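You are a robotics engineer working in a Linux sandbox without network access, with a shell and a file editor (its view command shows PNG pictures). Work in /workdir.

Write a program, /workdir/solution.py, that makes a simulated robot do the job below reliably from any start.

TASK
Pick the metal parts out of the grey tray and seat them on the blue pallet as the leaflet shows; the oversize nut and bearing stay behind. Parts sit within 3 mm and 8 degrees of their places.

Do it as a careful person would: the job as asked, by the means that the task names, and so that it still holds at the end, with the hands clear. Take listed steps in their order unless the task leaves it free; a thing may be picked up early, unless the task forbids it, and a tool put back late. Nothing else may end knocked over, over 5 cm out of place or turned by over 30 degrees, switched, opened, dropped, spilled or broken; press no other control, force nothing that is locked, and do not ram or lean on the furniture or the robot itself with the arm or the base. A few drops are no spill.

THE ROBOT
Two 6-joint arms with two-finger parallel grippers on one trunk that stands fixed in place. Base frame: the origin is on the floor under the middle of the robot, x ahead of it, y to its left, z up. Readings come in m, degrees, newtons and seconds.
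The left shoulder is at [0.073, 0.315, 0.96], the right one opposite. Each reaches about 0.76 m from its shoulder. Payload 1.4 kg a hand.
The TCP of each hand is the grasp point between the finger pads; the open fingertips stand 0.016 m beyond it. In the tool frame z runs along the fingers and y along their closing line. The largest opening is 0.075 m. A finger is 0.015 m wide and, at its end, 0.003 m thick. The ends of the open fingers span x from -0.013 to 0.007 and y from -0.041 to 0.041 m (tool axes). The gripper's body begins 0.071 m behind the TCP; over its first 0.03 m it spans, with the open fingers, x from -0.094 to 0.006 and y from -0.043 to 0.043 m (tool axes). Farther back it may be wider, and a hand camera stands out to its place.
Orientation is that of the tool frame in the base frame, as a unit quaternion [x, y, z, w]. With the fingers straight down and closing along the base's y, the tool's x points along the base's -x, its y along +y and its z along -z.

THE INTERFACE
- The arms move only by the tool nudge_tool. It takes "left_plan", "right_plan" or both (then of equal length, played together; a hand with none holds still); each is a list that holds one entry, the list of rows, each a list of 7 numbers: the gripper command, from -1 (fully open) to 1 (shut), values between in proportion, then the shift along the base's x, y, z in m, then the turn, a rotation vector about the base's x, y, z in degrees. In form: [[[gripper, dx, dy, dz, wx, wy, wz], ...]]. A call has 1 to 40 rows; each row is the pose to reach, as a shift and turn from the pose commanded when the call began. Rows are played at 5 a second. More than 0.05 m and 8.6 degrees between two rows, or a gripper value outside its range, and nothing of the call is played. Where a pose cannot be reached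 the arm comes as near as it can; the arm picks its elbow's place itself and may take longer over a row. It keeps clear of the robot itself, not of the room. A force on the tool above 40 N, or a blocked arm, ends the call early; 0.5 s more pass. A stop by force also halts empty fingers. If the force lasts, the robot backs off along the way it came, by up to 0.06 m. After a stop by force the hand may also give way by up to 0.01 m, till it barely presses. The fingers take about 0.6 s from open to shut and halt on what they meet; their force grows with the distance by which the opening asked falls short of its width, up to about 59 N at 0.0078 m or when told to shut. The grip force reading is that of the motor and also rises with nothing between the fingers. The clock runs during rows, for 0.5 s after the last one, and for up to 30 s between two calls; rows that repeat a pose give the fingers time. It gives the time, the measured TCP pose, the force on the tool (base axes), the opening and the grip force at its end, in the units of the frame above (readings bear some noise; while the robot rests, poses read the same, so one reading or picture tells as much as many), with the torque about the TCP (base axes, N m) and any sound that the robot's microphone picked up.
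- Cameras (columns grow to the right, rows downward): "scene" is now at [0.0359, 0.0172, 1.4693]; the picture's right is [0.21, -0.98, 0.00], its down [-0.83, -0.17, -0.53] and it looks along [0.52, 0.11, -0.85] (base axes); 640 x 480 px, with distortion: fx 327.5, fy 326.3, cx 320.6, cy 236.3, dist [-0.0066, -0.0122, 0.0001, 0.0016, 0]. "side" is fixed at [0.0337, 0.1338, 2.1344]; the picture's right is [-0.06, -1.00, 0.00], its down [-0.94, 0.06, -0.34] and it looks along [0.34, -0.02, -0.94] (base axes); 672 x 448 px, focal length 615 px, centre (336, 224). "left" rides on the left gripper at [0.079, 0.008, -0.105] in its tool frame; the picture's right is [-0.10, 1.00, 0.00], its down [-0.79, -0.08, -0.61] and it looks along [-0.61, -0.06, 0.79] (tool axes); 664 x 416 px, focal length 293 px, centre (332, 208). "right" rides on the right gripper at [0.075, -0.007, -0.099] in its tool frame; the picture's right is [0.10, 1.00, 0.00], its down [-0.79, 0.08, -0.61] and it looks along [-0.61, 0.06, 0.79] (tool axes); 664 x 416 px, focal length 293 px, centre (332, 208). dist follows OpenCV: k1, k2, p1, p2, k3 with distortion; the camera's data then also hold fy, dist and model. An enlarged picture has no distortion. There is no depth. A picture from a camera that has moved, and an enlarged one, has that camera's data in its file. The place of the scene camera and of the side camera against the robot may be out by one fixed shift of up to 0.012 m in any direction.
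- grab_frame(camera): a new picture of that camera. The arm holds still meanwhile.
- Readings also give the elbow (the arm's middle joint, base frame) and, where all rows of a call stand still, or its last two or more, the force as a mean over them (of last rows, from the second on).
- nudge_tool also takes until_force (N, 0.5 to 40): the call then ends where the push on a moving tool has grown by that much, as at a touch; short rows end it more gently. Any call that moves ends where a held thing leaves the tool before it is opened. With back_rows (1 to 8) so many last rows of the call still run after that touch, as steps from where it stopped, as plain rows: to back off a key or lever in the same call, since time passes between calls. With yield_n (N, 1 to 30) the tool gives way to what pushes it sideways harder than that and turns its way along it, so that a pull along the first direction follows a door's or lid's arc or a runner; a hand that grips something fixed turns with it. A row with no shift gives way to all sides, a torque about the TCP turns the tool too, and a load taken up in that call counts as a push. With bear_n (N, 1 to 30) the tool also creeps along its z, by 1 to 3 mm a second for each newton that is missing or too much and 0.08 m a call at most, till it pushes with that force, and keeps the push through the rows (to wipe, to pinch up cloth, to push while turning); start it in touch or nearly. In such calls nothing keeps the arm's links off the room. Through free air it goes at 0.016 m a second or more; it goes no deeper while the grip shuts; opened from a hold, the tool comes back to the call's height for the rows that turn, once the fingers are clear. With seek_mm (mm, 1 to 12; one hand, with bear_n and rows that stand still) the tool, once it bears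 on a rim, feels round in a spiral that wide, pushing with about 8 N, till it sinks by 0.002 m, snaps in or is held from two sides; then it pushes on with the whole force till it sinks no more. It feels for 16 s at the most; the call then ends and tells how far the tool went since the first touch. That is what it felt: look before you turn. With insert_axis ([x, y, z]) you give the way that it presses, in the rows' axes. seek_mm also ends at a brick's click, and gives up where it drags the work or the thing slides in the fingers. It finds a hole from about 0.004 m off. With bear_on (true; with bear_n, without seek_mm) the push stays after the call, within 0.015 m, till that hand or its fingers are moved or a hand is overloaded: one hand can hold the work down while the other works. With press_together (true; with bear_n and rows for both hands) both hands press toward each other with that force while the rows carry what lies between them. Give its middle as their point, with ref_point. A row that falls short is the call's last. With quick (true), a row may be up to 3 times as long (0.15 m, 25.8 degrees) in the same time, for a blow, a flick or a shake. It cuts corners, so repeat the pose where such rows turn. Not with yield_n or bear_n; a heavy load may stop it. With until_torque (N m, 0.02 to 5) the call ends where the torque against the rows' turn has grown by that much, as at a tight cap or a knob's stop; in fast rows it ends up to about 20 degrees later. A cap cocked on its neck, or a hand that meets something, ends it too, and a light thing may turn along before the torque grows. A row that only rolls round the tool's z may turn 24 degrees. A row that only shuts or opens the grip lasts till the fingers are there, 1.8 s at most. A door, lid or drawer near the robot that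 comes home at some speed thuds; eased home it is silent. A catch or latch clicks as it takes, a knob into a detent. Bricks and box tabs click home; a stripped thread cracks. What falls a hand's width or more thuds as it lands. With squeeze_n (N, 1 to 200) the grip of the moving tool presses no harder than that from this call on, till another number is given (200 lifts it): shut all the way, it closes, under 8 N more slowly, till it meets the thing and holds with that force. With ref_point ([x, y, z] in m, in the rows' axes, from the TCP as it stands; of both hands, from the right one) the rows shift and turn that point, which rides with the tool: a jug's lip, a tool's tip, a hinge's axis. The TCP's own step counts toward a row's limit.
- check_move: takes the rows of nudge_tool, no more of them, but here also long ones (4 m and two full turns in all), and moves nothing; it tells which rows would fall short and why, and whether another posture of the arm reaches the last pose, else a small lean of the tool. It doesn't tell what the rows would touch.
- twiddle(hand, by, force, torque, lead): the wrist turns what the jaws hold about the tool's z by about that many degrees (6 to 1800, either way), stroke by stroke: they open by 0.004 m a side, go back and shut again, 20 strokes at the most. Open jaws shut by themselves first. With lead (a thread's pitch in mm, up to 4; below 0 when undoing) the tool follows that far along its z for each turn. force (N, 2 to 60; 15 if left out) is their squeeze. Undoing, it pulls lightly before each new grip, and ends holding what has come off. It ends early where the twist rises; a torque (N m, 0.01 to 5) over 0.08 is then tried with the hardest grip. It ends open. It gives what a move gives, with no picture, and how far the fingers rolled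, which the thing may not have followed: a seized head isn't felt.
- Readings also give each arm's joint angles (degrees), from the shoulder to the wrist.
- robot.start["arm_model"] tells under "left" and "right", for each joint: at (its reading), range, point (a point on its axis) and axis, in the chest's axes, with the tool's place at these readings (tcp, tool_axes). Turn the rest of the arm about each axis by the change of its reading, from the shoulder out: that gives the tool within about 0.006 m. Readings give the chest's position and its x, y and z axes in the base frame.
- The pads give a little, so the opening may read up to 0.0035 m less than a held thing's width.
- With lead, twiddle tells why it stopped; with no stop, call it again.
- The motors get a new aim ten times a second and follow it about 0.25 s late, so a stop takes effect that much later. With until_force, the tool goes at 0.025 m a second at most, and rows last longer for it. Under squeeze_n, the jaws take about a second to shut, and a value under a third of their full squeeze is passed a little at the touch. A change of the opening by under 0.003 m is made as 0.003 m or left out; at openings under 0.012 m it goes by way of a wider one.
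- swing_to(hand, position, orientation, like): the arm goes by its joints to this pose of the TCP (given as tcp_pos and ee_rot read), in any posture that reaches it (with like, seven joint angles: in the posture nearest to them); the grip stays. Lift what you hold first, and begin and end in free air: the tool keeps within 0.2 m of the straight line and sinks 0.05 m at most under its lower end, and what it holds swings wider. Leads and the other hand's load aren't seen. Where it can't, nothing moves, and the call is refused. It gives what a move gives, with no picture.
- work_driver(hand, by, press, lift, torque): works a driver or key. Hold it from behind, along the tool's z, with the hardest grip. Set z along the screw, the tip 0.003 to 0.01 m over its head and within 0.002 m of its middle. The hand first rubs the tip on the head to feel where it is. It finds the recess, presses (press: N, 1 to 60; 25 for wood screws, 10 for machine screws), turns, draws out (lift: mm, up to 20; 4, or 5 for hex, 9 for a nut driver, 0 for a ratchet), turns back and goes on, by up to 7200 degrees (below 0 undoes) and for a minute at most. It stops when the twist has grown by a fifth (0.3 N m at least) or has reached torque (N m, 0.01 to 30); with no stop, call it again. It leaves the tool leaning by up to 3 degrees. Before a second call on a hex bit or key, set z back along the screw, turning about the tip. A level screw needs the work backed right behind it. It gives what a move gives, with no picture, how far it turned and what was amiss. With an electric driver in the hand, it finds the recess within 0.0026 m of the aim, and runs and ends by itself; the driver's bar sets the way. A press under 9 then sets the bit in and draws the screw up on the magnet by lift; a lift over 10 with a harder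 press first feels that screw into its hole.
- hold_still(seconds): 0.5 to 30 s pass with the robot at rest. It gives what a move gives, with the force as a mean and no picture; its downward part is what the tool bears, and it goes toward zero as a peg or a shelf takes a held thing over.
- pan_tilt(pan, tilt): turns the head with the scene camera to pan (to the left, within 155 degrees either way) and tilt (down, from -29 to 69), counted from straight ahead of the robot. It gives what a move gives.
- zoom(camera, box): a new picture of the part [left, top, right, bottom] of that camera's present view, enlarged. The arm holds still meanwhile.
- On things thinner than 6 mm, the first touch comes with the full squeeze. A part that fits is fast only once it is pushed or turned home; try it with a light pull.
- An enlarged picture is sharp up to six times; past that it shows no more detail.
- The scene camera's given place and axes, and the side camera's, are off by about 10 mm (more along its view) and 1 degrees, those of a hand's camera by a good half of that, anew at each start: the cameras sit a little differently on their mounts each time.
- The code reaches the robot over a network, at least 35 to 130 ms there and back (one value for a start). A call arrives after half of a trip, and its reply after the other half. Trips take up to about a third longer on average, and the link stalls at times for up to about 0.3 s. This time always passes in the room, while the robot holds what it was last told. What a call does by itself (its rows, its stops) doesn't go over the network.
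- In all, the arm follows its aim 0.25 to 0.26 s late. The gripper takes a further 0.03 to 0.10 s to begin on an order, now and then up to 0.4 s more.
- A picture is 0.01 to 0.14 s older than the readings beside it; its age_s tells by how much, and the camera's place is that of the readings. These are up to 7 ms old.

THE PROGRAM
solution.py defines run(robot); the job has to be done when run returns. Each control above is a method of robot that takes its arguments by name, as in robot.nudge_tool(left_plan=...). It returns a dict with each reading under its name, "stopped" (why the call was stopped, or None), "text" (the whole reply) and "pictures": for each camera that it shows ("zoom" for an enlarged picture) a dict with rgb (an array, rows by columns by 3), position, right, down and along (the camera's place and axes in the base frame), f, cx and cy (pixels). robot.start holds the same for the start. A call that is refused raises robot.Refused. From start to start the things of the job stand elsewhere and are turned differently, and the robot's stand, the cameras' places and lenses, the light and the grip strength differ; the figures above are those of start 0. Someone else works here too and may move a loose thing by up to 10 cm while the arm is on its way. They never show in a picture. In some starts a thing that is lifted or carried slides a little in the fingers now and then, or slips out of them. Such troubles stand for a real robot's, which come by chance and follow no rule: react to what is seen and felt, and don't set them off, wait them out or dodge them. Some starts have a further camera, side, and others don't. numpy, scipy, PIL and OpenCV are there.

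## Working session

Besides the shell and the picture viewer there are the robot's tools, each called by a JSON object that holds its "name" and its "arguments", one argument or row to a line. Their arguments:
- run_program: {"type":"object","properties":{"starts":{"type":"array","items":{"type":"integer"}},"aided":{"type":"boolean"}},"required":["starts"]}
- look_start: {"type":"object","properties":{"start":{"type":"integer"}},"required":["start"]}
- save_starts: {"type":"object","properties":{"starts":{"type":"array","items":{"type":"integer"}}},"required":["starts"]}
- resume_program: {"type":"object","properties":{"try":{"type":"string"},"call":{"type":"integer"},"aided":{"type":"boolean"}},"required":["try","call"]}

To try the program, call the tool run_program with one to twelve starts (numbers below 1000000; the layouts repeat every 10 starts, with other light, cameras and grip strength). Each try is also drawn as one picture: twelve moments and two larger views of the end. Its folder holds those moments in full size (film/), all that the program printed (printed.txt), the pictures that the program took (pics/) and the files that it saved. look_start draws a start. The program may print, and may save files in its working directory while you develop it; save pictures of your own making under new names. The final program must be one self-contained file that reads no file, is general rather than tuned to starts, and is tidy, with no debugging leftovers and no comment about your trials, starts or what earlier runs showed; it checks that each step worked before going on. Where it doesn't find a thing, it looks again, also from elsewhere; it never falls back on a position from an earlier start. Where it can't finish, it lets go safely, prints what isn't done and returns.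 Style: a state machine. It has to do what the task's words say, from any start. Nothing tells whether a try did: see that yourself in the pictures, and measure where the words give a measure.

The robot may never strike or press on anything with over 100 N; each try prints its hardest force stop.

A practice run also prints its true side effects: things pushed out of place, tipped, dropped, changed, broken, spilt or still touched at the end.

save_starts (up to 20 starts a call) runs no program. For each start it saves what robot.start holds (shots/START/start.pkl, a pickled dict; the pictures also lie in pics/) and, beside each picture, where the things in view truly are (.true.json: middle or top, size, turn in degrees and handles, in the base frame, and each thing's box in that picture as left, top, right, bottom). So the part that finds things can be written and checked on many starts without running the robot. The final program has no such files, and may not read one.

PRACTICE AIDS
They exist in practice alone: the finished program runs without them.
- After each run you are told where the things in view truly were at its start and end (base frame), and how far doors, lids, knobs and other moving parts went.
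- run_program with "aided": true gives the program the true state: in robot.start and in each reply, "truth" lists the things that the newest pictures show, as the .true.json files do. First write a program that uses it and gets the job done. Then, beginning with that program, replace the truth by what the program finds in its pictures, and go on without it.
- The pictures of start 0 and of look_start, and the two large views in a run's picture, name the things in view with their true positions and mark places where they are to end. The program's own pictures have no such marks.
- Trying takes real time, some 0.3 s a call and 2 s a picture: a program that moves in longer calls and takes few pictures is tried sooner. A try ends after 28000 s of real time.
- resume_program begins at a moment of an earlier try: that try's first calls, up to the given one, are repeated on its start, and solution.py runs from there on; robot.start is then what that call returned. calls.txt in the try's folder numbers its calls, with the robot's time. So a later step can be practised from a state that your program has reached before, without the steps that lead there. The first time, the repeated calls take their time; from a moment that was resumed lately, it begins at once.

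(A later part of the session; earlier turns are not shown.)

```bash
cd /workdir/dev && ls && wc -l kin.py vis.py shapes.py pallet.py arm.py find.py plan.py job.py rec.py && cat build.sh && cat rec.py
```

```text
arm.py
base.py
build.sh
cal2.py
cal3.py
calls.py
cmds.py
devlib.py
ed.py
exp1.py
exp2.py
exp3.py
exp4.py
exp5.py
exp6.py
exp7.py
find.py
job.py
judge.py
kin.py
kin0.py
kincal.py
lg.py
lg.sh
load.py
mont.py
moved.py
old
old2
old3
old4
old5
old6
palcal.pkl
palcal.py
pallet.py
partcal.py
plan.py
rec.py
rp.py
shapes.py
t1.py
t10.py
t11.py
t12.py
t13.py
t14.py
t15.py
t16.py
t17.py
t18.py
t19.py
t2.py
t20.py
t21.py
t22.py
t23.py
t24.py
t25.py
t26.py
t27.py
t28.py
t29.py
t3.py
t30.py
t31.py
t32.py
t33.py
t34.py
t35.py
t36.py
t37.py
t38.py
t39.py
t4.py
t40.py
t41.py
t42.py
t43.py
t44.py
t45.py
t46.py
t47.py
t48.py
t49.py
t5.py
t50.py
t6.py
t7.py
t8.py
t9.py
t_kin.py
vis.py
   170 kin.py
   293 vis.py
   205 shapes.py
   130 pallet.py
   302 arm.py
   387 find.py
   259 plan.py
   356 job.py
    67 rec.py
  2169 total
#!/bin/bash
cd /workdir/dev; cat kin.py vis.py shapes.py pallet.py arm.py find.py plan.py ${1:-job.py} rec.py > ../solution.py; python -m py_compile ../solution.py && wc -l ../solution.py

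import pickle as _pk, time as _time, traceback as _tb, os as _os
np.set_printoptions(precision=1,suppress=True,linewidth=170)
DEBUG=True
_L=[]
def log(*a): _L.append('%d '%len(REC.log)+' '.join(str(x) for x in a))
def say(m):
    if m.cost==math.inf: return 'NONE'
    T=m.frame@m.grip.frame; q=m.arm.solve(T); G=m.grip.frame
    return '%s%.1f a%d t%d j6=%.0f w%d %s'%(m.arm.hand[0].upper(),m.cost,math.degrees(math.copysign(math.acos(min(1,-G[2,2])),-G[2,0])),math.copysign(math.degrees(math.acos(min(1,-T[2,2]))),-T[2,0]),q[5]/DEG,m.grip.width*1e3,('seat' if m.seat else '@%.2f,%.2f,%.2f'%tuple(m.frame[:3,3]))+(' ROUGH%d'%math.degrees(math.acos(np.clip(m.frame[2,2],-1,1))) if m.grip.rough else ''))
def note(what,name,view,model,fit,*more):
    if what in('take','held','still','sits','pallet') : REC.views.append(dict(n=len(REC.log),what=what,name=name,cam=view.frame.copy(),prior=model.frame.copy(),fit=fit.frame,share=fit.share,ground=getattr(getattr(model,'ground',None),'name',None)))
    if what in('still','sits','locate','identify'):
        REC.notes.append((len(REC.log),what,name,fit.share,more))
        if what=='identify' or fit.share>{'still':.5,'sits':.47,'locate':.64}[what] and (what!='sits' or (more[0]<1.7 and more[1]<.3)): return
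    log(' ',what,name,'%.2f'%fit.share,*[np.round(m,1) if np.ndim(m) else round(float(m),2) for m in more])
    im=(view.rgb[:,:,::-1]*255).astype('u1').copy(); E=edges_in_sight(model,view,fit.frame); U=view.pixels(apply(fit.frame,E.points)[E.seen])
    for u in U:
        if abs(u).max()<5000: cv2.circle(im,tuple(int(x) for x in u*8),6,(0,0,255),-1,cv2.LINE_AA,3)
    if what in('still','sits') and len(U): im=cv2.resize(cv2.getRectSubPix(im,(200,150),tuple(map(float,U.mean(0)))),None,fx=2,fy=2)
    cv2.imwrite('n%04d_%s_%s.jpg'%(len(REC.log),what,name.replace(' ','')),im)
class Rec:
    def __init__(s,r):
        s.r=r; s.start=r.start; s.Refused=r.Refused; s.log=[]; s.t0=_time.time(); s.notes=[]; s.views=[]; s.dice=np.random.default_rng(int(r.start["pictures"]["scene"]["rgb"].sum()))
    def __getattr__(s,name):
        def f(**k):
            if DROP and name=='nudge_tool' and JOB.held and JOB.holding() and _L and _state() in('deliver','take','line_up'):
                key=list(k)[0]; rows=[list(x) for x in k[key][0]]
                if len(rows)>=4 and s.dice.uniform()<DROP*len(rows)/16:
                    i=s.dice.integers(1,len(rows)-1); n=len(rows); rows=rows[:i+1]+[list(rows[min(j,n-1)]) for j in range(i+1,max(n,i+7))]
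                    for x in rows[i:i+3]: x[0]=float(np.clip(1-2*(JOB.move.grip.width+.006)/.075,-1,1))
                    if len(rows)<=40: k={key:[rows]}; log('DROP',JOB.held.kind.name,'row',i,'of',n,(JOB.move.arm.tool()[:3,3]+rows[i][1:4])*1e3)
            a=getattr(s.r,name)(**k)
            b=dict(a); b['pictures']={c:{x:y for x,y in p.items() if x!='rgb'} for c,p in a.get('pictures',{}).items()}
            s.log.append((name,k,b))
            if a.get('stopped'): log('[stopped]',a['stopped'])
            if 'out of reach' in a.get('text',''): log('[reach]',[l[55:150] for l in a['text'].split('\n') if 'out of reach' in l])
            if 'sound' in a or 'thud' in a.get('text',''): log('[sound]',a.get('sound'),[l for l in a['text'].split('\n') if 'thud' in l])
            if len(s.log)>LIMIT: raise SystemExit
            return a
        return f
    def save(s):
        _pk.dump(dict(start=s.start,log=s.log,notes=s.notes,views=s.views,arms=[dict(hand=a.hand,sightings=a.sightings,mount=a.mount,errors=a.errors) for a in JOB.arms]),open('rec.pkl','wb')); open('log.txt','w').write('\n'.join(_L)+'\n')
_run=run
_cal=Job.calibrate
def calibrate(self):
    sc=self.scene; parts=sc.parts; sc.parts=[]; log('PROBE'); sc.sweep(sc.table,sc.head.whole,sc.head.closeup); log('PROBED',[p.kind.name for p in sc.parts],[s.kind.name for s in sc.pallet.seats if sc.sits(s,sc.pallet.view)])
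    for k in KINDS.values():
        for u in parts:
            if k.leans.size and u.kind is not k and u.kind.count==1 or u.kind.name=='key' and k.name=='nut': sc.look_on_top(u,k)
    log('ONTOP',[p.kind.name for p in sc.parts]); sc.parts=parts
    return _cal(self)
Job.calibrate=calibrate
LIMIT=1500
DROP=0
def _state():
    for l in _L[::-1]:
        w=l.split()
        if len(w)==2 and hasattr(Job,w[1]): return w[1]
def run(robot):
    global REC,JOB
    REC=Rec(robot)
    JOB=Job(REC)
    try: JOB.run()
    except SystemExit: print('LIMIT')
    finally:
        REC.save(); print('real',round(_time.time()-REC.t0),'cpu',round(_time.process_time()))
```

```bash
cd /workdir/dev && cat find.py
```

```text
# ---------------------------------------------------------------- finding things in pictures

def disc(radius):
    return cv2.getStructuringElement(cv2.MORPH_ELLIPSE, (2 * int(round(radius)) + 1,) * 2)


def opened(mask, radius):
    return cv2.morphologyEx(mask.astype(np.uint8), cv2.MORPH_OPEN, disc(radius)).astype(bool)


def colours(view):
    return cv2.GaussianBlur(view.rgb, (0, 0), 1).transpose(2, 0, 1)


def tint(view):
    """Each pixel's colour, whatever its brightness: the logarithms of red and green over blue."""
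    light = np.log(view.smooth(1.0) + 0.004)
    return light[..., :2] - light[..., 2:]


def blue_mask(view):
    red, green, blue = colours(view)
    return (blue - red > np.maximum(0.42 * blue, 0.15)) & (blue > green)


def warm_mask(view, least=0.6):
    """Bronze, brass and the red seal."""
    red, _, blue = colours(view)
    return (red - blue > least * red) & (red > 0.15)


def wood_mask(view, wood):
    """The pixels that have the table's colour, lit or in shade."""
    red, green = (tint(view) - np.log(wood[:2] / wood[2])).transpose(2, 0, 1)
    return (np.abs(red) < 0.45) & (np.abs(green - 0.55 * red) < 0.16) & (view.smooth(1.0)[..., 0] > 0.25 * wood[0])


def patches(mask, scale, least=70e-6):
    """The mask's patches of at least that area (square metres), largest first; scale is in pixels per metre."""
    mask = cv2.morphologyEx(opened(mask, 1.1 * MM * scale).astype(np.uint8), cv2.MORPH_CLOSE, disc(3 * MM * scale))
    _, labels, stats, _ = cv2.connectedComponentsWithStats(mask)
    areas = stats[1:, cv2.CC_STAT_AREA]
    return [labels == label + 1 for label in np.argsort(-areas) if areas[label] > least * scale ** 2]


def footprint(view, patch, height):
    """The middle, the long side and the heading of a patch that lies at this height."""
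    flat = view.on_plane(np.argwhere(patch)[:, ::-1], height)[:, :2]
    middle, sides, angle = cv2.minAreaRect(flat.astype(np.float32))
    return np.array([*middle, height]), sorted(sides), (angle + (90 if sides[1] > sides[0] else 0)) * DEG


def pallet_guesses(view, height=None):
    """Rough poses of the pallet, from the largest blue patches; without a height, their size tells how far off they are."""
    eye = view.frame[:3, 3]
    for patch in patches(blue_mask(view), 1 / MM)[:3]:
        middle, sides, yaw = footprint(view, patch, eye[2] - 1)
        drop = (Pallet.LENGTH + Pallet.WIDTH + 0.012) / sum(sides) if height is None else eye[2] - height
        yield pose(rot(yaw * Z), eye + drop * (middle - eye))


def tray_guesses(view, height, wood):
    """Rough poses of the tray: a bright rim with dark inside it and the table round it."""
    cell, xs, ys = 6 * MM, np.arange(0.0, 1.1, 6 * MM), np.arange(-0.9, 0.9, 6 * MM)
    pixels = view.pixels(grid(xs, ys, [height])).reshape(len(xs), len(ys), 2).astype(np.float32)
    bright = np.log(view.sample(pixels, 1.0).mean(-1) + 0.01)
    table = cv2.remap(wood_mask(view, wood).astype(np.float32), pixels[..., 0], pixels[..., 1], cv2.INTER_NEAREST)
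    found = []
    for yaw in np.arange(-90, 90, 3) * DEG:
        local = np.abs(grid(span(0.3, cell), span(0.3, cell), [0]) @ rot(yaw * Z))[:, :2]
        beyond = (local - np.array(Tray.OUTER) / 2).max(1).reshape(len(span(0.3, cell)), -1)
        rim, inside, round_it = (band / band.sum() for band in (
            (beyond > -0.014) & (beyond < 0), (beyond > -0.04) & (beyond < -0.016), (beyond > 0.003) & (beyond < 0.03)))
        score = cv2.filter2D(bright, -1, rim - inside) + cv2.filter2D(table, -1, round_it - rim - inside)
        row, column = np.unravel_index(score.argmax(), score.shape)
        found.append((score.max(), pose(rot(yaw * Z), [xs[row], ys[column], height])))
    scores, frames = (np.array(column) for column in zip(*found))
    yield from distinct(frames, scores, 3, 0.03, 0.2)


def fit_large(model, view, starts, covariance, prior=None):
    """The best fit of the pallet, the tray or a group from these rough poses."""
    fits = [fit_edges(model, view, start, covariance, [9, 6, 4, 3, 2, 1.5, 1, 0.8], prior) for start in starts]
    return max(fits, key=lambda fit: fit.count)


class Group:
    """Several things as one model with this frame."""

    def __init__(self, things, frame):
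        self.frame = frame
        self.members = [(thing, inv(frame) @ thing.frame) for thing in things]

    def edges(self, eye):
        edges = Edges()
        for thing, frame in self.members:
            own, axes = thing.edges(apply(inv(frame), eye)), frame[:3, :3].T
            edges.add(apply(frame, own.points), own.along @ axes, own.out @ axes, own.look, own.seen, own.weight)
        edges.done()
        for thing, frame in self.members:
            if isinstance(thing, Tray):
                edges.seen = edges.seen & ~thing.hides(apply(inv(frame), edges.points), apply(inv(frame), eye))
        return edges


def sight(group, view, tool, reach):
    """Fits a group in the picture of a hand's camera, whose line of sight may be off by reach (degrees)."""
    eye, axes = view.frame[:3, 3], view.frame[:3, :3]
    turns = axes @ rot(grid(span(reach, 1), span(reach, 1), span(reach / 2, 4)) * DEG) @ axes.T
    nearer = np.outer(span(reach * 4 * MM, 0.012), -Z)
    frames = (pose(turns, eye + nearer[:, None]) @ pose(shift=-eye) @ group.frame).reshape(-1, 4, 4)
    starts = [group.frame, *distinct(frames, rank(group, view, frames, 3 * MM), 3, 0.01, 0.05)]
    covariance = hinged(inv(group.frame) @ tool, [reach * 2.5 * MM] * 3 + [reach / 4 * DEG] * 3)
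    return fit_large(group, view, starts, covariance, group.frame)


def head_surplus(frame, view, odd):
    """How much wider a screw in this pose looks at its head than at its tip, in a map of what is not the ground."""
    across = span(11 * MM, 0.5 * MM)[:, None] * unit(np.cross(Z, apply(inv(frame), view.frame[:3, 3])))
    widths = []
    for height in (50 * MM, 6 * MM):
        points = apply(frame, (height + span(3 * MM, MM))[:, None, None] * Z + across)
        if view.hides(points.reshape(-1, 3)).any():
            return 6 * MM
        section = cv2.remap(odd, view.pixels(points).astype(np.float32), None, cv2.INTER_LINEAR).mean(0)
        widths.append((2 * section > section.max() + min(section[0], section[-1])).sum() * 0.5 * MM)
    return widths[0] - widths[1]


def fit_gleam(part, view, reach, turn):
    """Fits a screw that lies on its side. Its outline mirrors the ground, so the band along its top has to tell."""
    light = view.smooth(1.0) + 0.004
    near = view.silhouette(part.middle + circle(0.045, 8)[0])
    if not near.any():
        return Fit(part.frame)
    change = np.log(light / np.median(light[near], 0))
    odd = np.clip(np.maximum(np.abs(change[..., 2] - change[..., 0]) / 0.7, change.mean(-1) / 1.4), 0, 1)
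    fit = Fit(part.frame)
    for reach, step, turns in ((reach, 1.5 * MM, span(turn, 5 * DEG)), (1.5 * MM, 0.3 * MM, span(4 * DEG, DEG))):
        blurred = cv2.GaussianBlur(odd, (0, 0), max(0.5, (step / 2 + 0.3 * MM) * view.scale(part.middle)))
        start = fit.frame
        centre = apply(start, part.kind.middle)
        shifts = pose(shift=grid(span(reach, step), span(reach, step), [0]) + centre)
        for angle in turns:
            frames = shifts @ pose(rot(angle * Z)) @ pose(shift=-centre) @ start
            frame, means = frames[len(frames) // 2], []
            for points in part.kind.shape.gleam(apply(inv(frame), view.frame[:3, 3]), part.up):
                pixels = view.pixels(apply(frames, points[~view.hides(apply(frame, points))])).astype(np.float32)
                means.append(cv2.remap(blurred, pixels, None, cv2.INTER_LINEAR).sum(1) / len(points) if pixels.size else 0)
            scores = np.broadcast_to(means[0] - means[1], len(frames))
            if scores.max() > fit.share:
                fit = Fit(frames[scores.argmax()], scores.max())
    return Fit(fit.frame, fit.share * np.interp(head_surplus(fit.frame, view, odd) / MM, [-4, 3], [0.4, 1]))


def refit(part, view, reach, turn=0.0, sink=0.7 * MM):
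    """The best fit of a part within a reach (m) and a turn of its supposed pose."""
    if part.kind.name == "screw" and abs(part.up[2]) < 0.9:
        return fit_gleam(part, view, reach, turn)
    turns = span(turn, 10 * DEG) if part.kind.sides or abs(part.up[2]) < 0.9 else [0.0]
    covariance = spread(part.up, 5 * MM, 4 * MM if part.propped else sink, 0.3, 0.2 if part.propped else 0.01)
    fits = [fit_edges(part, view, start, covariance, [2.5, 1.5, 1])
            for start in search(part, view, part.frame, part.middle, reach, 2 * MM, turns, 2)]
    return max(fits, key=lambda fit: fit.count, default=Fit(part.frame))


def colour_match(kind, view, mask):
    """How well the colour under a mask suits a kind, from 0 to 1."""
    warm = warm_mask(view, 0.42 if kind.hue else 0.6) & mask
    if warm.sum() < 0.15 * mask.sum():
        return 1.0 if kind.hue is None else 0.3
    red, green, _ = colours(view)
    return 0.3 + 0.7 * math.exp(-((np.median(green[warm] / red[warm]) - (kind.hue or 2)) / 0.2) ** 2)


def explain(view, patch, ground, kind, tip):
    """The scores and poses with which a part of this kind, at this tip, explains a patch of the picture."""
    middle, sides, heading = footprint(view, patch, ground.height + 10 * MM)
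    size, match = max(2 * kind.shape.radius, kind.shape.height), colour_match(kind, view, patch)
    if not 0.6 * size < sides[1] < size + 0.04 or match < 0.4:
        return
    light, upright, propped = np.sqrt(view.smooth(1.0).max(-1)) * patch, abs(math.cos(tip)) > 0.9, tip not in kind.rests
    turn = 10 * DEG if size > 0.05 else 30 * DEG if upright else 90 * DEG
    yaws = np.arange(0, 360, 60 if propped and size < 0.05 else 360 if upright and not propped else 180) * DEG
    for yaw in heading + yaws + (kind.name == "screw") * math.pi / 2:
        part = Part(kind, kind.resting(tip, yaw, middle - 10 * MM * Z), ground, propped=propped)
        eye = view.frame[:3, 3]
        part.frame[:2, 3] += ((eye - middle) * (part.middle[2] - middle[2]) / (eye[2] - middle[2]))[:2]
        fit = refit(part, view, 10 * MM, turn)
        part.frame = fit.frame
        cover = part.cover(view, 0.5 * MM)
        explained, filled = light[cover].sum() / light.sum(), patch[cover].sum() / max(cover.sum(), 1)
        score = match * fit.share * explained ** 2 * min(1, 2 * filled) * (0.8 if propped else 1)
        if DEBUG: note('identify', kind.name, view, part, fit, np.array([match, explained, filled, score, tip / DEG]))
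        yield score, part


def identify(view, patch, ground, kinds):
    """The best score for a patch of the picture, and the part that has it: as it usually rests, else otherwise, else aslant."""
    found = [(0.0, None)]
    for tips in (lambda kind: kind.rests[:1], lambda kind: kind.rests[1:], lambda kind: kind.leans):
        if max(score for score, _ in found) < 0.55:
            found += [pair for kind in kinds for tip in tips(kind) for pair in explain(view, patch, ground, kind, tip)]
    return max(found, key=lambda pair: pair[0])


class Ground:
    """A level face that parts can rest on; things(view) masks what on it is not the face itself."""

    def __init__(self, name, things):
        self.name, self.things, self.height = name, things, None


class Scene:
    """What is known of the table and the things on it, in the head camera's levelled frame."""

    def __init__(self, head):
        self.head, self.pallet, self.tray = head, Pallet(), Tray()
        self.grounds = Ground("tray", self.on_foam), Ground("pallet", self.on_deck), Ground("table", self.on_table)
        self.foam, self.deck, self.table = self.grounds
        self.parts, self.lumps = [], []
        self.wood = self.outline = self.bare = self.tall = self.held = None

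    def survey(self, hands, held=None):
        """Looks at everything anew; hands are the outlines of the parked grippers. Tells whether it found enough."""
        whole, self.held = self.head.look(), held
        if self.wood is None and not self.find_level(whole):
            return False
        if not (self.locate(self.pallet, pallet_guesses(whole, self.deck.height), *self.pallet.seated())
                and self.locate(self.tray, tray_guesses(whole, self.table.height + Tray.HEIGHT, self.wood))):
            return False
        for seat in self.pallet.seats:
            seat.filled = seat.filled and (self.sits(seat, self.pallet.view) or self.sits(seat))
        self.map_table(whole, hands)
        self.find_parts()
        return True

    def find_level(self, whole):
        """Levels the head camera by the tray's rim, and learns the table's height and colour."""
        for pallet in pallet_guesses(whole):
            box = apply(pallet, self.pallet.box)
            wood = np.median(whole.smooth(1.0)[whole.silhouette(box, 0.04) & ~whole.silhouette(box, 0.01)], 0) + 0.004
            for guess in tray_guesses(whole, pallet[2, 3] - Pallet.HEIGHT + Tray.HEIGHT, wood):
                view = self.head.look(apply(guess, self.tray.box * [1.1, 1.1, 1]))
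                fit, covariance = Fit(guess), spread(Z, 0.03, 0.03, 0.1, 0.1)
                for _ in range(2):
                    shifts = np.outer([0, -0.025, 0.025, -0.05, 0.05], fit.frame[:3, 3] - view.frame[:3, 3])
                    fit = fit_large(self.tray, view, pose(shift=shifts) @ fit.frame, covariance)
                if DEBUG: note('locate', 'level', view, self.tray, fit)
                if fit.share > 0.8:
                    self.wood, self.tray.frame = wood, self.head.level(fit.frame)
                    self.table.height = self.tray.frame[2, 3] - Tray.HEIGHT
                    self.foam.height, self.deck.height = self.tray.frame[2, 3] - Tray.DEPTH, self.table.height + Pallet.HEIGHT
                    return True
        return False

    def locate(self, thing, guesses, *riders):
        """Finds the pallet or the tray, with what rides on it: where it was, or else near one of the guesses."""
        model, best, view = Group([thing, *riders], thing.frame) if riders else thing, Fit(None, 0.5), None
        for guess in itertools.chain([] if thing.frame is None else [thing.frame], guesses):
            close = self.head.look(apply(guess, thing.box * [1.1, 1.1, 1]))
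            starts = [guess] if guess is thing.frame else [guess, guess @ pose(rot(math.pi * Z))]
            for _ in range(2):
                fit = fit_large(model, close, starts, spread(Z, 0.03, 0.02 * MM, 0.1, 0.0002))
                starts = [raised(levelled(fit.frame), guess[2, 3] - fit.frame[2, 3])]
            if DEBUG: note('locate', type(thing).__name__, close, model, fit)
            if fit.share > best.share:
                best, view = Fit(starts[0], fit.share), close
            if best.share > 0.64:
                break
        if view:
            thing.frame, thing.view = best.frame, view
        return view is not None

    def sits(self, seat, view=None):
        """Whether a picture, or else a close-up, shows the seat's part where and as it has to be."""
        part, shape = self.pallet.part_in(seat), seat.kind.shape
        view = view or self.head.closeup(part.middle)
        fit = fit_edges(part, view, part.frame, spread(Z, 2 * MM, 1 * MM, 0.06, 0.03), [2.5, 1.5, 1])
        found, wanted = (apply(frame, shape.hull[shape.hull[:, 2] > shape.height - 1.5 * MM]) for frame in (fit.frame, part.frame))
        off, top = length(view.pixels(found) - view.pixels(wanted)).max() / view.scale(part.middle), view.silhouette(wanted)
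        if DEBUG: note('sits', seat.kind.name, view, part, fit, off * 1e3, blue_mask(view)[top].mean())
        return fit.share > 0.4 and off < 2.2 * MM and blue_mask(view)[top].sum() < 0.4 * top.sum()

    def landmarks(self):
        """All that has sure edges, which a loose screw has not."""
        return [self.pallet, self.tray, *self.pallet.seated(), *(part for part in self.parts if part.kind.name != "screw")]

    def fixtures(self, view, margin):
        """A mask of the tray and of the pallet with all that can stand on it."""
        pallet = self.pallet.box + np.outer(self.pallet.box[:, 2] == 0, 0.015 * Z)
        return np.any([view.silhouette(apply(self.tray.frame, self.tray.box), margin),
                       view.silhouette(apply(self.pallet.frame, pallet), margin),
                       *(part.cover(view, margin) for part in self.pallet.seated())], 0)

    def map_table(self, whole, hands):
        """Finds the table's outline, its bare places, and what stands tall on it."""
        fixtures = self.fixtures(whole, 6 * MM)
        wood = wood_mask(whole, self.wood)
        top = patches(opened(wood, 2) | fixtures, 1 / MM)[0]
        self.outline = whole.on_plane(cv2.convexHull(np.argwhere(top & wood)[:, ::-1])[:, 0], self.table.height)
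        other = whole.silhouette(self.outline) & ~top & ~np.any([whole.silhouette(hand, 0.04) for hand in hands], 0)
        self.bare, self.tall = top & wood & ~fixtures, opened(other, 0.04 * whole.scale(self.pallet.frame[:3, 3]))
        self.tall = cv2.dilate(self.tall.astype(np.uint8), disc(12)).astype(bool) & other

    def on_foam(self, view):
        region = view.silhouette(self.tray.outline(Tray.FOAM, Tray.DEPTH, -3 * MM))
        region &= view.silhouette(self.tray.outline(Tray.INNER, 0, -2 * MM))
        light = view.smooth(1.5).max(-1)
        return region & ((light > 2.6 * np.median(light[region]) + 0.004) | warm_mask(view)) if region.any() else region

    def on_deck(self, view):
        region = view.silhouette(apply(self.pallet.frame, self.pallet.box * [0.98, 0.97, 0]))
        for hull in self.pallet.features():
            region &= ~view.silhouette(hull, 1.5 * MM)
        return region & ~blue_mask(view)

    def on_table(self, view):
        region = view.silhouette(self.outline - 0.015 * unit(self.outline - self.outline.mean(0))) & ~self.fixtures(view, 3 * MM)
        return region & ~wood_mask(view, np.median(view.smooth(1.0)[region], 0) + 0.004) if region.any() else region

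    def missing(self):
        """The kinds of which fewer parts are known than the kit has."""
        known = [part.kind for part in self.parts + self.pallet.seated() + [self.held] if part]
        return [kind for kind in KINDS.values() if known.count(kind) < kind.count]

    def still_there(self, part):
        views = {self.foam: self.tray.view, self.deck: self.pallet.view}
        view = views.get(part.ground) or self.head.closeup(part.middle)
        fit = refit(part, view, 8 * MM, 10 * DEG)
        part.frame = fit.frame
        cover = part.cover(view)
        things = part.ground.things(view) & cover
        if DEBUG: note('still', part.kind.name, view, part, fit, things.sum() / cover.sum())
        return fit.share > 0.4 and things.sum() > 0.2 * cover.sum() and colour_match(part.kind, view, things) > 0.4

    def find_parts(self):
        self.parts, self.lumps = [part for part in self.parts if not part.doubted and self.still_there(part)], []
        for ground, view in zip(self.grounds, (self.tray.view, self.pallet.view, self.head.whole)):
            if self.missing():
                self.lumps += self.sweep(ground, view, self.head.closeup)
        for seat in self.pallet.seats:
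            if not seat.filled and seat.kind in self.missing():
                seat.filled = self.sits(seat, self.pallet.view)
        for kind, under in itertools.product(self.missing(), self.parts):
            if kind.leans.size and kind in self.missing():
                self.look_on_top(under, kind)

    def look_on_top(self, under, kind):
        """Adds a part of this kind if one lies on top of another part."""
        view, top = self.head.closeup(under.middle), apply(under.frame, under.kind.shape.hull)[:, 2].max()
        part = Part(kind, kind.resting(0.0, 0.0, np.r_[under.middle[:2], top]), under.ground)
        fit = refit(part, view, under.kind.shape.radius, 90 * DEG)
        part.frame, part.propped = fit.frame, True
        if DEBUG and fit.share > .45: log('  on top', kind.name, under.kind.name, round(fit.share, 2))
        if fit.share > 0.65 and colour_match(kind, view, part.cover(view)) > 0.4:
            self.parts.append(part)

    def strays(self, ground, view):
        """The patches on a ground that neither a known part nor the camera's own hand explains."""
        mask = ground.things(view)
        for part in self.parts:
            mask &= ~part.cover(view, 2.5 * MM)
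        mask[mask] = ~view.hides(view.on_plane(np.argwhere(mask)[:, ::-1], ground.height))
        return patches(mask, view.scale(view.on_plane(view.size / 2, ground.height)))

    def sweep(self, ground, view, closeup):
        """Takes a close look at each stray patch on a ground, and adds the missing parts; gives the other lumps."""
        found, lumps = [], []
        for patch in self.strays(ground, view):
            middle, sides, _ = footprint(view, patch, ground.height + 10 * MM)
            if sides[1] > 0.12 or sides[0] < 6 * MM or any(length(part.middle - middle) < 0.02 for part in self.parts):
                continue
            close = closeup(middle)
            near = close.silhouette(middle + circle(sides[1] / 2, 8)[0])
            sharp = max(self.strays(ground, close), key=lambda mask: (mask & near).sum(), default=~near)
            score, part = identify(close, sharp, ground, self.missing()) if (sharp & near).any() else (0.0, None)
            found.append((score, part, (middle, sides[1] / 2)))
        for score, part, lump in sorted(found, key=lambda item: -item[0]):
            if DEBUG and (score < .55 or abs(part.up[2] - math.cos(part.kind.rests[0])) > .1): log('  swept', ground.name, part and (part.kind.name, round(math.degrees(math.acos(np.clip(part.up[2], -1, 1))))), round(score, 2), lump[0] * 1e3)
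            least = 0.45 if part and ground is self.table and part.kind.name != "screw" else 0.3
            if score < least or part.kind not in self.missing():
                lumps.append(lump)
            elif all(length(other.middle - part.middle) > 0.012 for other in self.parts):
                self.parts.append(part)
        return lumps
```

```bash
cd /workdir/dev && cat job.py
```

```text
# ---------------------------------------------------------------- the job

TRIES, PUSH = 14, 7 * MM
HEAD_POSES = [(0, 55), (0, 55), (0, 47), (14, 58), (-14, 58), (0, 64), (28, 50), (-28, 50)]


class Job:
    """The state machine: each state is a method that returns the next one, or None at the end."""

    def __init__(self, robot):
        self.link = Link(robot)
        self.arms, self.head, self.scene = self.link.arms, self.link.head, Scene(self.link.head)
        self.relief = self.planner = self.move = self.due = self.held = self.origin = self.goal = None
        self.tries, self.deliveries, self.blind, self.searched = collections.Counter(), 0, 0, False
        self.dice = np.random.default_rng(0)

    def run(self):
        state, faults = self.prepare, 0
        while state:
            if DEBUG: log(state.__name__)
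            try:
                state = state()
            except (self.link.robot.Refused, ValueError, cv2.error) as fault:
                if DEBUG: log('FAULT', _tb.format_exc())
                print(f"The step '{state.__name__}' failed: {fault}")
                faults += 1
                state = self.survey if faults < 10 else self.finish if faults < 12 else None

    # ---- states

    def prepare(self):
        """Finds each hand's camera on its hand, and gets the arms out of the head camera's way."""
        for arm in self.arms:
            for turn in (-25, -10, -40):
                arm.swing(np.array([turn, -5, 88, 55, 90, 0]) * DEG)
                if arm.find_fingertips():
                    break
            arm.swing(PARK)
        self.head.turn(*HEAD_POSES[0])
        return self.survey

    def survey(self):
        """Parks the arms and looks at the pallet, the tray and all the parts."""
        for arm in self.arms:
            self.park(arm)
        if self.held and not self.holding():
            return self.lose
        if not self.scene.survey([apply(arm.tool(), hand_points(arm, arm.opening)) for arm in self.arms], self.held):
            return self.look_round
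        self.relief, self.searched = Relief(self.scene), False
        if not self.arms[0].sightings and not self.arms[1].sightings:
            return self.calibrate
        if self.held:
            self.planner = Planner(self.arms, self.scene, self.held, self.planner.seat, self.dice, self.planner.away_from)
        return self.deliver if self.held else self.choose

    def look_round(self):
        """The tray or the pallet was not seen: looks again, then from other head poses, for which the arms learn anew."""
        self.blind += 1
        if self.blind >= len(HEAD_POSES):
            return self.finish
        if HEAD_POSES[self.blind] != HEAD_POSES[self.blind - 1]:
            self.head.turn(*HEAD_POSES[self.blind])
            self.scene.wood = None
            for arm in self.arms:
                arm.sightings = []
        return self.survey

    def calibrate(self):
        """Shows each arm the tray and the pallet from several postures, to learn the arm's errors."""
        for arm in self.arms:
            things = sorted((self.scene.tray, self.scene.pallet), key=lambda thing: length(thing.frame[:3, 3] - shoulder(arm.hand)))
            for thing, count in zip(things, (5, 3)):
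                for q in viewpoints(arm, self.relief, thing.frame[:3, 3], count):
                    if self.travel(arm, q, 44 * MM):
                        self.bearings(arm, self.scene.landmarks(), (9,) if len(arm.sightings) < 2 else (4, 9))
            self.park(arm)
        return self.survey if any(arm.sightings for arm in self.arms) else self.look_round

    def choose(self):
        """Takes the leaflet's first open step, and the easiest part for it; one that lies astray goes first."""
        seat = next((seat for seat in self.scene.pallet.seats if not seat.filled and self.tries[seat] < TRIES), None)
        if seat is None:
            return self.finish
        parts = [part for part in self.scene.parts if part.kind is seat.kind]
        if seat.kind in self.scene.missing() and not self.searched and (not parts or not self.tries[seat, "search"]):
            self.tries[seat, "search"] += 1
            return self.search
        self.tries[seat] += 1
        astray = [part for part in parts if part.ground is not self.scene.foam or part.handled]
        for candidates, rough in itertools.product((astray, [part for part in parts if part not in astray]), (False, True)):
            planners = [Planner(self.arms, self.scene, part, seat, self.tries[seat] > 2 and self.dice) for part in candidates]
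            self.move, self.planner = min(((planner.taking(rough), planner) for planner in planners),
                                          key=lambda pair: pair[0].cost, default=(Move(), None))
            if self.move.cost < DEAD_END:
                if DEBUG: log(seat.kind.name, say(self.move))
                return self.take
        if DEBUG: log(seat.kind.name, len(parts), 'NONE')
        self.tries[seat] += 2
        self.due = (astray or parts or [None])[0]
        return self.make_room if self.due else self.survey

    def make_room(self):
        """No grip fits the part that is due: picks a close neighbour of it to be laid aside."""
        gaps = {part: length(part.middle - self.due.middle) - part.kind.shape.radius for part in self.scene.parts}
        for part in sorted(gaps, key=gaps.get):
            seat = next((seat for seat in self.scene.pallet.seats if seat.kind is part.kind and not seat.filled), None)
            if seat and part is not self.due and gaps[part] < 0.055:
                self.planner = Planner(self.arms, self.scene, part, seat, away_from=self.due)
                self.move = self.planner.taking()
                if self.move.cost < DEAD_END:
                    if DEBUG: log(part.kind.name, say(self.move))
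                    return self.take
        return self.survey

    def search(self):
        """Looks for missing parts with the hands' cameras: down along each wall of the tray, and onto the pallet."""
        self.searched, wanted = True, self.scene.missing()
        walls = apply(self.scene.tray.frame, np.array([-X, Y, -Y, X]) * [*Tray.OUTER, 0] / 2 - Tray.DEPTH * Z)
        for place in [*walls[np.argsort(walls[:, 0])], self.scene.pallet.frame[:3, 3]]:
            for arm in sorted(self.arms, key=lambda arm: length(place - shoulder(arm.hand))):
                if any(self.travel(arm, q, 44 * MM) for q in viewpoints(arm, self.relief, place, 1)):
                    self.comb(arm)
                    break
            for arm in self.arms:
                self.park(arm)
            if self.scene.missing() != wanted:
                break
        self.relief = Relief(self.scene)
        return self.choose

    def take(self):
        """Looks at the part from above, closes the fingers on it and lifts it."""
        arm, grip, part = self.move.arm, self.move.grip, self.planner.part
        part.frame, part.doubted = self.move.frame, True
        arm.aim_opening(grip.opening)
        if not self.hover(arm, part.frame @ grip.frame, 0.06):
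            return self.survey
        seen = Part(part.kind, self.as_seen(arm, part.frame), part.ground, propped=part.propped)
        view = arm.look(seen.middle + corners([0.035] * 3))
        fit = refit(seen, view, 16 * MM, 10 * DEG, sink=1.2 * MM)
        if DEBUG: note('take', part.kind.name, view, seen, fit, (fit.frame - seen.frame)[:3, 3] * 1e3)
        if fit.share < 0.33:
            return self.survey
        tool = fit.frame @ grip.frame
        if arm.alight(tool, LIFT, 2.5 * MM, 2 * MM) is None:
            return self.back_off
        shift = step_between(tool, arm.tool())[:3] * [1, 0, 1]
        arm.set_opening(0)
        if DEBUG: log('grip', round(arm.opening * 1e3, 1), 'off', step_between(tool, arm.tool())[:3] * 1e3)
        if not self.holding():
            return self.back_off
        self.scene.parts.remove(part)
        self.held, self.origin, self.deliveries = Part(part.kind, part.frame), part.frame, 0
        self.move.grip = Grip(grip.frame @ pose(shift=shift), grip.width, rough=grip.rough)
        arm.glide(raised(arm.tool(), LIFT))
        return self.deliver

    def deliver(self):
        """Carries the part to over its seat or, if this grip does not get it there, to over a bare place or its old one."""
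        arm, grip = self.move.arm, self.move.grip
        if not self.holding():
            return self.lose
        self.deliveries += 1
        if self.deliveries > 1:
            self.planner.dice = self.dice
        move = self.planner.placing(arm, grip, to_seat=self.deliveries <= 3)
        if DEBUG: log(say(move))
        if self.deliveries > 9:
            return self.let_go
        if move.cost == math.inf or self.deliveries > 7:
            move = Move(DEAD_END, arm, grip, self.origin)
        if not (self.hover(arm, move.frame @ grip.frame, 0.055 if move.seat else 0.04) and self.holding()):
            return self.deliver
        self.move = move
        return self.line_up if move.seat else self.set_down

    def set_down(self):
        """Lowers the part onto the bare place under it."""
        arm, frame = self.move.arm, self.move.frame
        tool = self.as_seen(arm, frame) @ self.move.grip.frame
        if not (arm.glide(raised(tool, LIFT), raised(tool, 5 * MM)) and self.holding()):
            return self.deliver
        arm.glide(raised(tool, -4 * MM), pace=0.005)
        if DEBUG: log('down', (arm.tool() - tool)[:3, 3] * 1e3)
        foot = apply(frame, self.held.kind.shape.hull)[:, 2].min()
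        part = Part(self.held.kind, frame, min(self.scene.grounds, key=lambda ground: abs(ground.height - foot)))
        part.handled, part.doubted = True, self.move.grip.rough
        self.scene.parts.append(part)
        return self.back_off

    def let_go(self):
        """No good place can be reached: lowers the part onto whatever is under it."""
        arm = self.move.arm
        tools = raised(arm.tool(), -np.arange(0, 0.3, 2 * MM))
        free = (self.planner.relief.clearance(tools, self.bulk(arm)) > 0) & ~np.isnan(arm.solve(tools, 0.0)[:, 0])
        arm.glide(tools[max(np.argmin(free) - 1, 0)])
        return self.back_off

    def line_up(self):
        """Brings the part just over its seat, as the hand's camera sees both."""
        arm, seat, pallet = self.move.arm, self.move.seat, self.scene.pallet
        for last in (False, True):
            self.measure_grip()
            offset = self.bearings(arm, [pallet, *pallet.seated()])
            if not self.holding():
                return self.lose
            if offset is None:
                return self.survey
            self.goal = offset @ self.move.frame @ self.move.grip.frame
            if self.planner.seating(arm, self.move.grip).cost == math.inf:
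                return self.deliver
            if not (last or arm.glide(raised(self.goal, seat.entry + 7 * MM))):
                return self.deliver
        return self.insert

    def insert(self):
        """Lowers the part into its seat; where it stays on top, tries again a little to each side."""
        arm, seat = self.move.arm, self.move.seat
        aim = arm.alight(raised(self.goal, seat.entry + 4 * MM), 0.01, 1.2 * MM, 4 * MM)
        twists = about(Z, np.array([1, 1, -1, -1, 1, -1, 0]) * 3 * DEG * bool(seat.kind.sides))
        for shift in [] if aim is None else [0 * X, *circle(3.2 * MM, 6)[0]]:
            over = pose(shift=shift) @ aim
            pushed = raised(over, -seat.entry - 4 * MM - PUSH)
            arm.glide(*[over] * bool(shift.any()), pushed, pace=0.006)
            if DEBUG: log('in', (arm.tool() - self.goal)[:3, 3] * 1e3)
            if (arm.tool() - self.goal)[2, 3] > 1.2 * MM and self.holding():
                arm.glide(*turned(pose(shift=[*circle(3 * MM, 6)[0], 0 * X]) @ pushed, twists))
                if DEBUG: log('wiggled', (arm.tool() - self.goal)[:3, 3] * 1e3)
            if not self.holding():
                break
            if (arm.tool() - self.goal)[2, 3] < max(3.2 * MM, 0.4 * seat.entry):
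                seat.filled = True
                return self.back_off
            arm.glide(raised(over, 2 * MM))
        if not self.holding():
            return self.lose
        arm.glide(raised(self.goal, seat.entry + LIFT))
        return self.deliver

    def lose(self):
        """The part has left the fingers: lifts them before they open. The next survey tells whether it fell into its seat."""
        if DEBUG: log('LOST', self.held.kind.name, round(self.move.arm.opening * 1e3, 1), self.move.arm.tool()[:3, 3] * 1e3)
        if self.move.seat:
            self.move.seat.filled = True
        self.move.arm.glide(raised(self.move.arm.tool(), LIFT))
        return self.back_off

    def back_off(self):
        """Stops pressing, lets go and lifts the fingers clear."""
        arm = self.move.arm
        arm.follow([arm.q])
        arm.set_opening(self.move.grip.opening)
        self.held = None
        arm.glide(raised(arm.tool(), LIFT))
        self.relief = Relief(self.scene)
        return self.survey

    def finish(self):
        """Lays down what is still held, goes back once to the steps that failed, and tells how the job stands."""
        if self.held:
            self.deliveries = max(self.deliveries, 3)
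            return self.deliver
        left = [seat for seat in self.scene.pallet.seats if not seat.filled]
        if left and self.blind < len(HEAD_POSES) and not self.tries["again"]:
            print("Trying once more: " + ", ".join(seat.kind.name for seat in left))
            self.tries = collections.Counter({"again": 1, **{seat: TRIES // 2 for seat in left}})
            return self.survey
        print("Not seated: " + ", ".join(seat.kind.name for seat in left) if left else "All twelve parts are seated.")
        return None

    # ---- steps that states share

    def holding(self):
        return self.move.grip.holds(self.move.arm.opening)

    def load(self, arm):
        """Points on what the arm holds, in its tool's frame."""
        held = self.held and arm is self.move.arm
        return apply(inv(self.move.grip.frame), self.held.kind.shape.hull[::2]) if held else np.zeros((0, 3))

    def bulk(self, arm):
        return np.vstack([hand_points(arm, max(arm.opening, arm.aimed_opening())), self.load(arm)])

    def travel(self, arm, goal, wanted=14 * MM, relief=None, most_lack=0.59):
        """Swings an arm to these readings, if there is a way with room enough; tells whether it got there."""
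        stops, lack = route(arm, relief or self.relief, goal, self.bulk(arm), wanted)
        if DEBUG and lack > 0.3: log('ROUTE LACKS', round(lack, 2))
        return lack <= most_lack and arm.swing(*stops)

    def hover(self, arm, tool, height):
        q = arm.solve(raised(tool, LIFT), 0.0)
        return not np.isnan(q[0]) and self.travel(arm, perch(arm, q, tool[2, 3] + height), relief=self.planner.relief)

    def park(self, arm):
        if np.abs(arm.q - PARK).max() > 3 * DEG:
            if any(self.travel(arm, PARK, 24 * MM, most_lack=1) if self.relief else arm.swing(PARK) for _ in range(3)):
                arm.settle(PARK)

    def look(self, arm):
        """A whole picture of a hand's camera that knows what hides things in it, and what is too far off to tell."""
        view, load = arm.look(), self.load(arm)
        eye, fingers, cover = view.frame[:3, 3], view.hides, view.silhouette(apply(arm.tool(), load), 3 * MM)
        view.hides = lambda points: fingers(points) | view.under(cover, points) | (length(points - eye) > 0.55)
        return view

    def bearings(self, arm, things, reaches=(3, 7)):
        """Corrects an arm by what its camera sees of known things; gives how far off they still seem, or None."""
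        view = self.look(arm)
        middle = np.r_[arm.tool()[:2, 3], self.scene.deck.height]
        group = Group([thing for thing in things if length(thing.frame[:3, 3] - middle) < 0.6], pose(shift=middle))
        for reach in reaches if group.members else ():
            fit = sight(group, view, arm.tool(), reach)
            if DEBUG: note('pallet', '', view, group, fit, step_between(arm.tool(), fit.frame @ inv(group.frame) @ arm.tool()) * np.repeat([1e3, 1 / DEG], 3), fit.count)
            if fit.share > 0.55 and fit.count > 40:
                return arm.learn(group.frame, view, fit)
        return None

    def as_seen(self, arm, frame):
        """A pose in the scene, corrected for what is left of the arm's errors where it now stands."""
        offset = self.bearings(arm, self.scene.landmarks())
        return frame if offset is None else offset @ frame

    def comb(self, arm):
        """Sweeps all that the hand's camera sees for missing parts."""
        back = inv(self.as_seen(arm, np.eye(4)))

        def corrected(view):
            view.frame = back @ view.frame
            return view

        whole = corrected(self.look(arm))
        for ground in self.scene.grounds:
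            self.scene.sweep(ground, whole, lambda place: corrected(arm.look(place + corners([0.045, 0.045, 0.01]))))

    def measure_grip(self):
        """Finds the held part in the hand's camera; between the pads it can only have slid, or turned about their line."""
        arm, grip, part = self.move.arm, self.move.grip, self.held
        tool, shape = arm.tool(), part.kind.shape
        part.frame = tool @ inv(grip.frame)
        view = arm.look(part.middle + corners([shape.radius + 0.012] * 2 + [shape.height / 2 + 0.01]))
        slides = grid(span(6 * MM, 1.5 * MM), [0], span(6 * MM, 1.5 * MM))
        frames = [tool @ pose(rot(turn * Y), PAD + slides) @ pose(shift=-PAD) @ inv(grip.frame) for turn in span(12 * DEG, 4 * DEG)]
        scores = np.concatenate([rank(part, view, group, 0.8 * MM) for group in frames])
        covariance = hinged(grip.frame @ pose(shift=PAD), [2 * MM, 0.5 * MM, 2 * MM, 0.01, 0.04, 0.015])
        fits = [fit_edges(part, view, start, covariance, [2, 1.2, 0.8, 0.6], part.frame)
                for start in [part.frame, *distinct(np.concatenate(frames), scores, 2, 3 * MM, 0.02)]]
        fit = max(fits, key=lambda fit: fit.share * (1.1 if fit is fits[0] else 1))
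        if DEBUG: note('held', part.kind.name, view, part, fit, step_between(tool @ pose(shift=PAD), fit.frame @ grip.frame @ pose(shift=PAD)) * np.repeat([1e3, 1 / DEG], 3))
        if fit.share > 0.35:
            self.move.grip = Grip(inv(fit.frame) @ tool, grip.width)


def run(robot):
    Job(robot).run()
```

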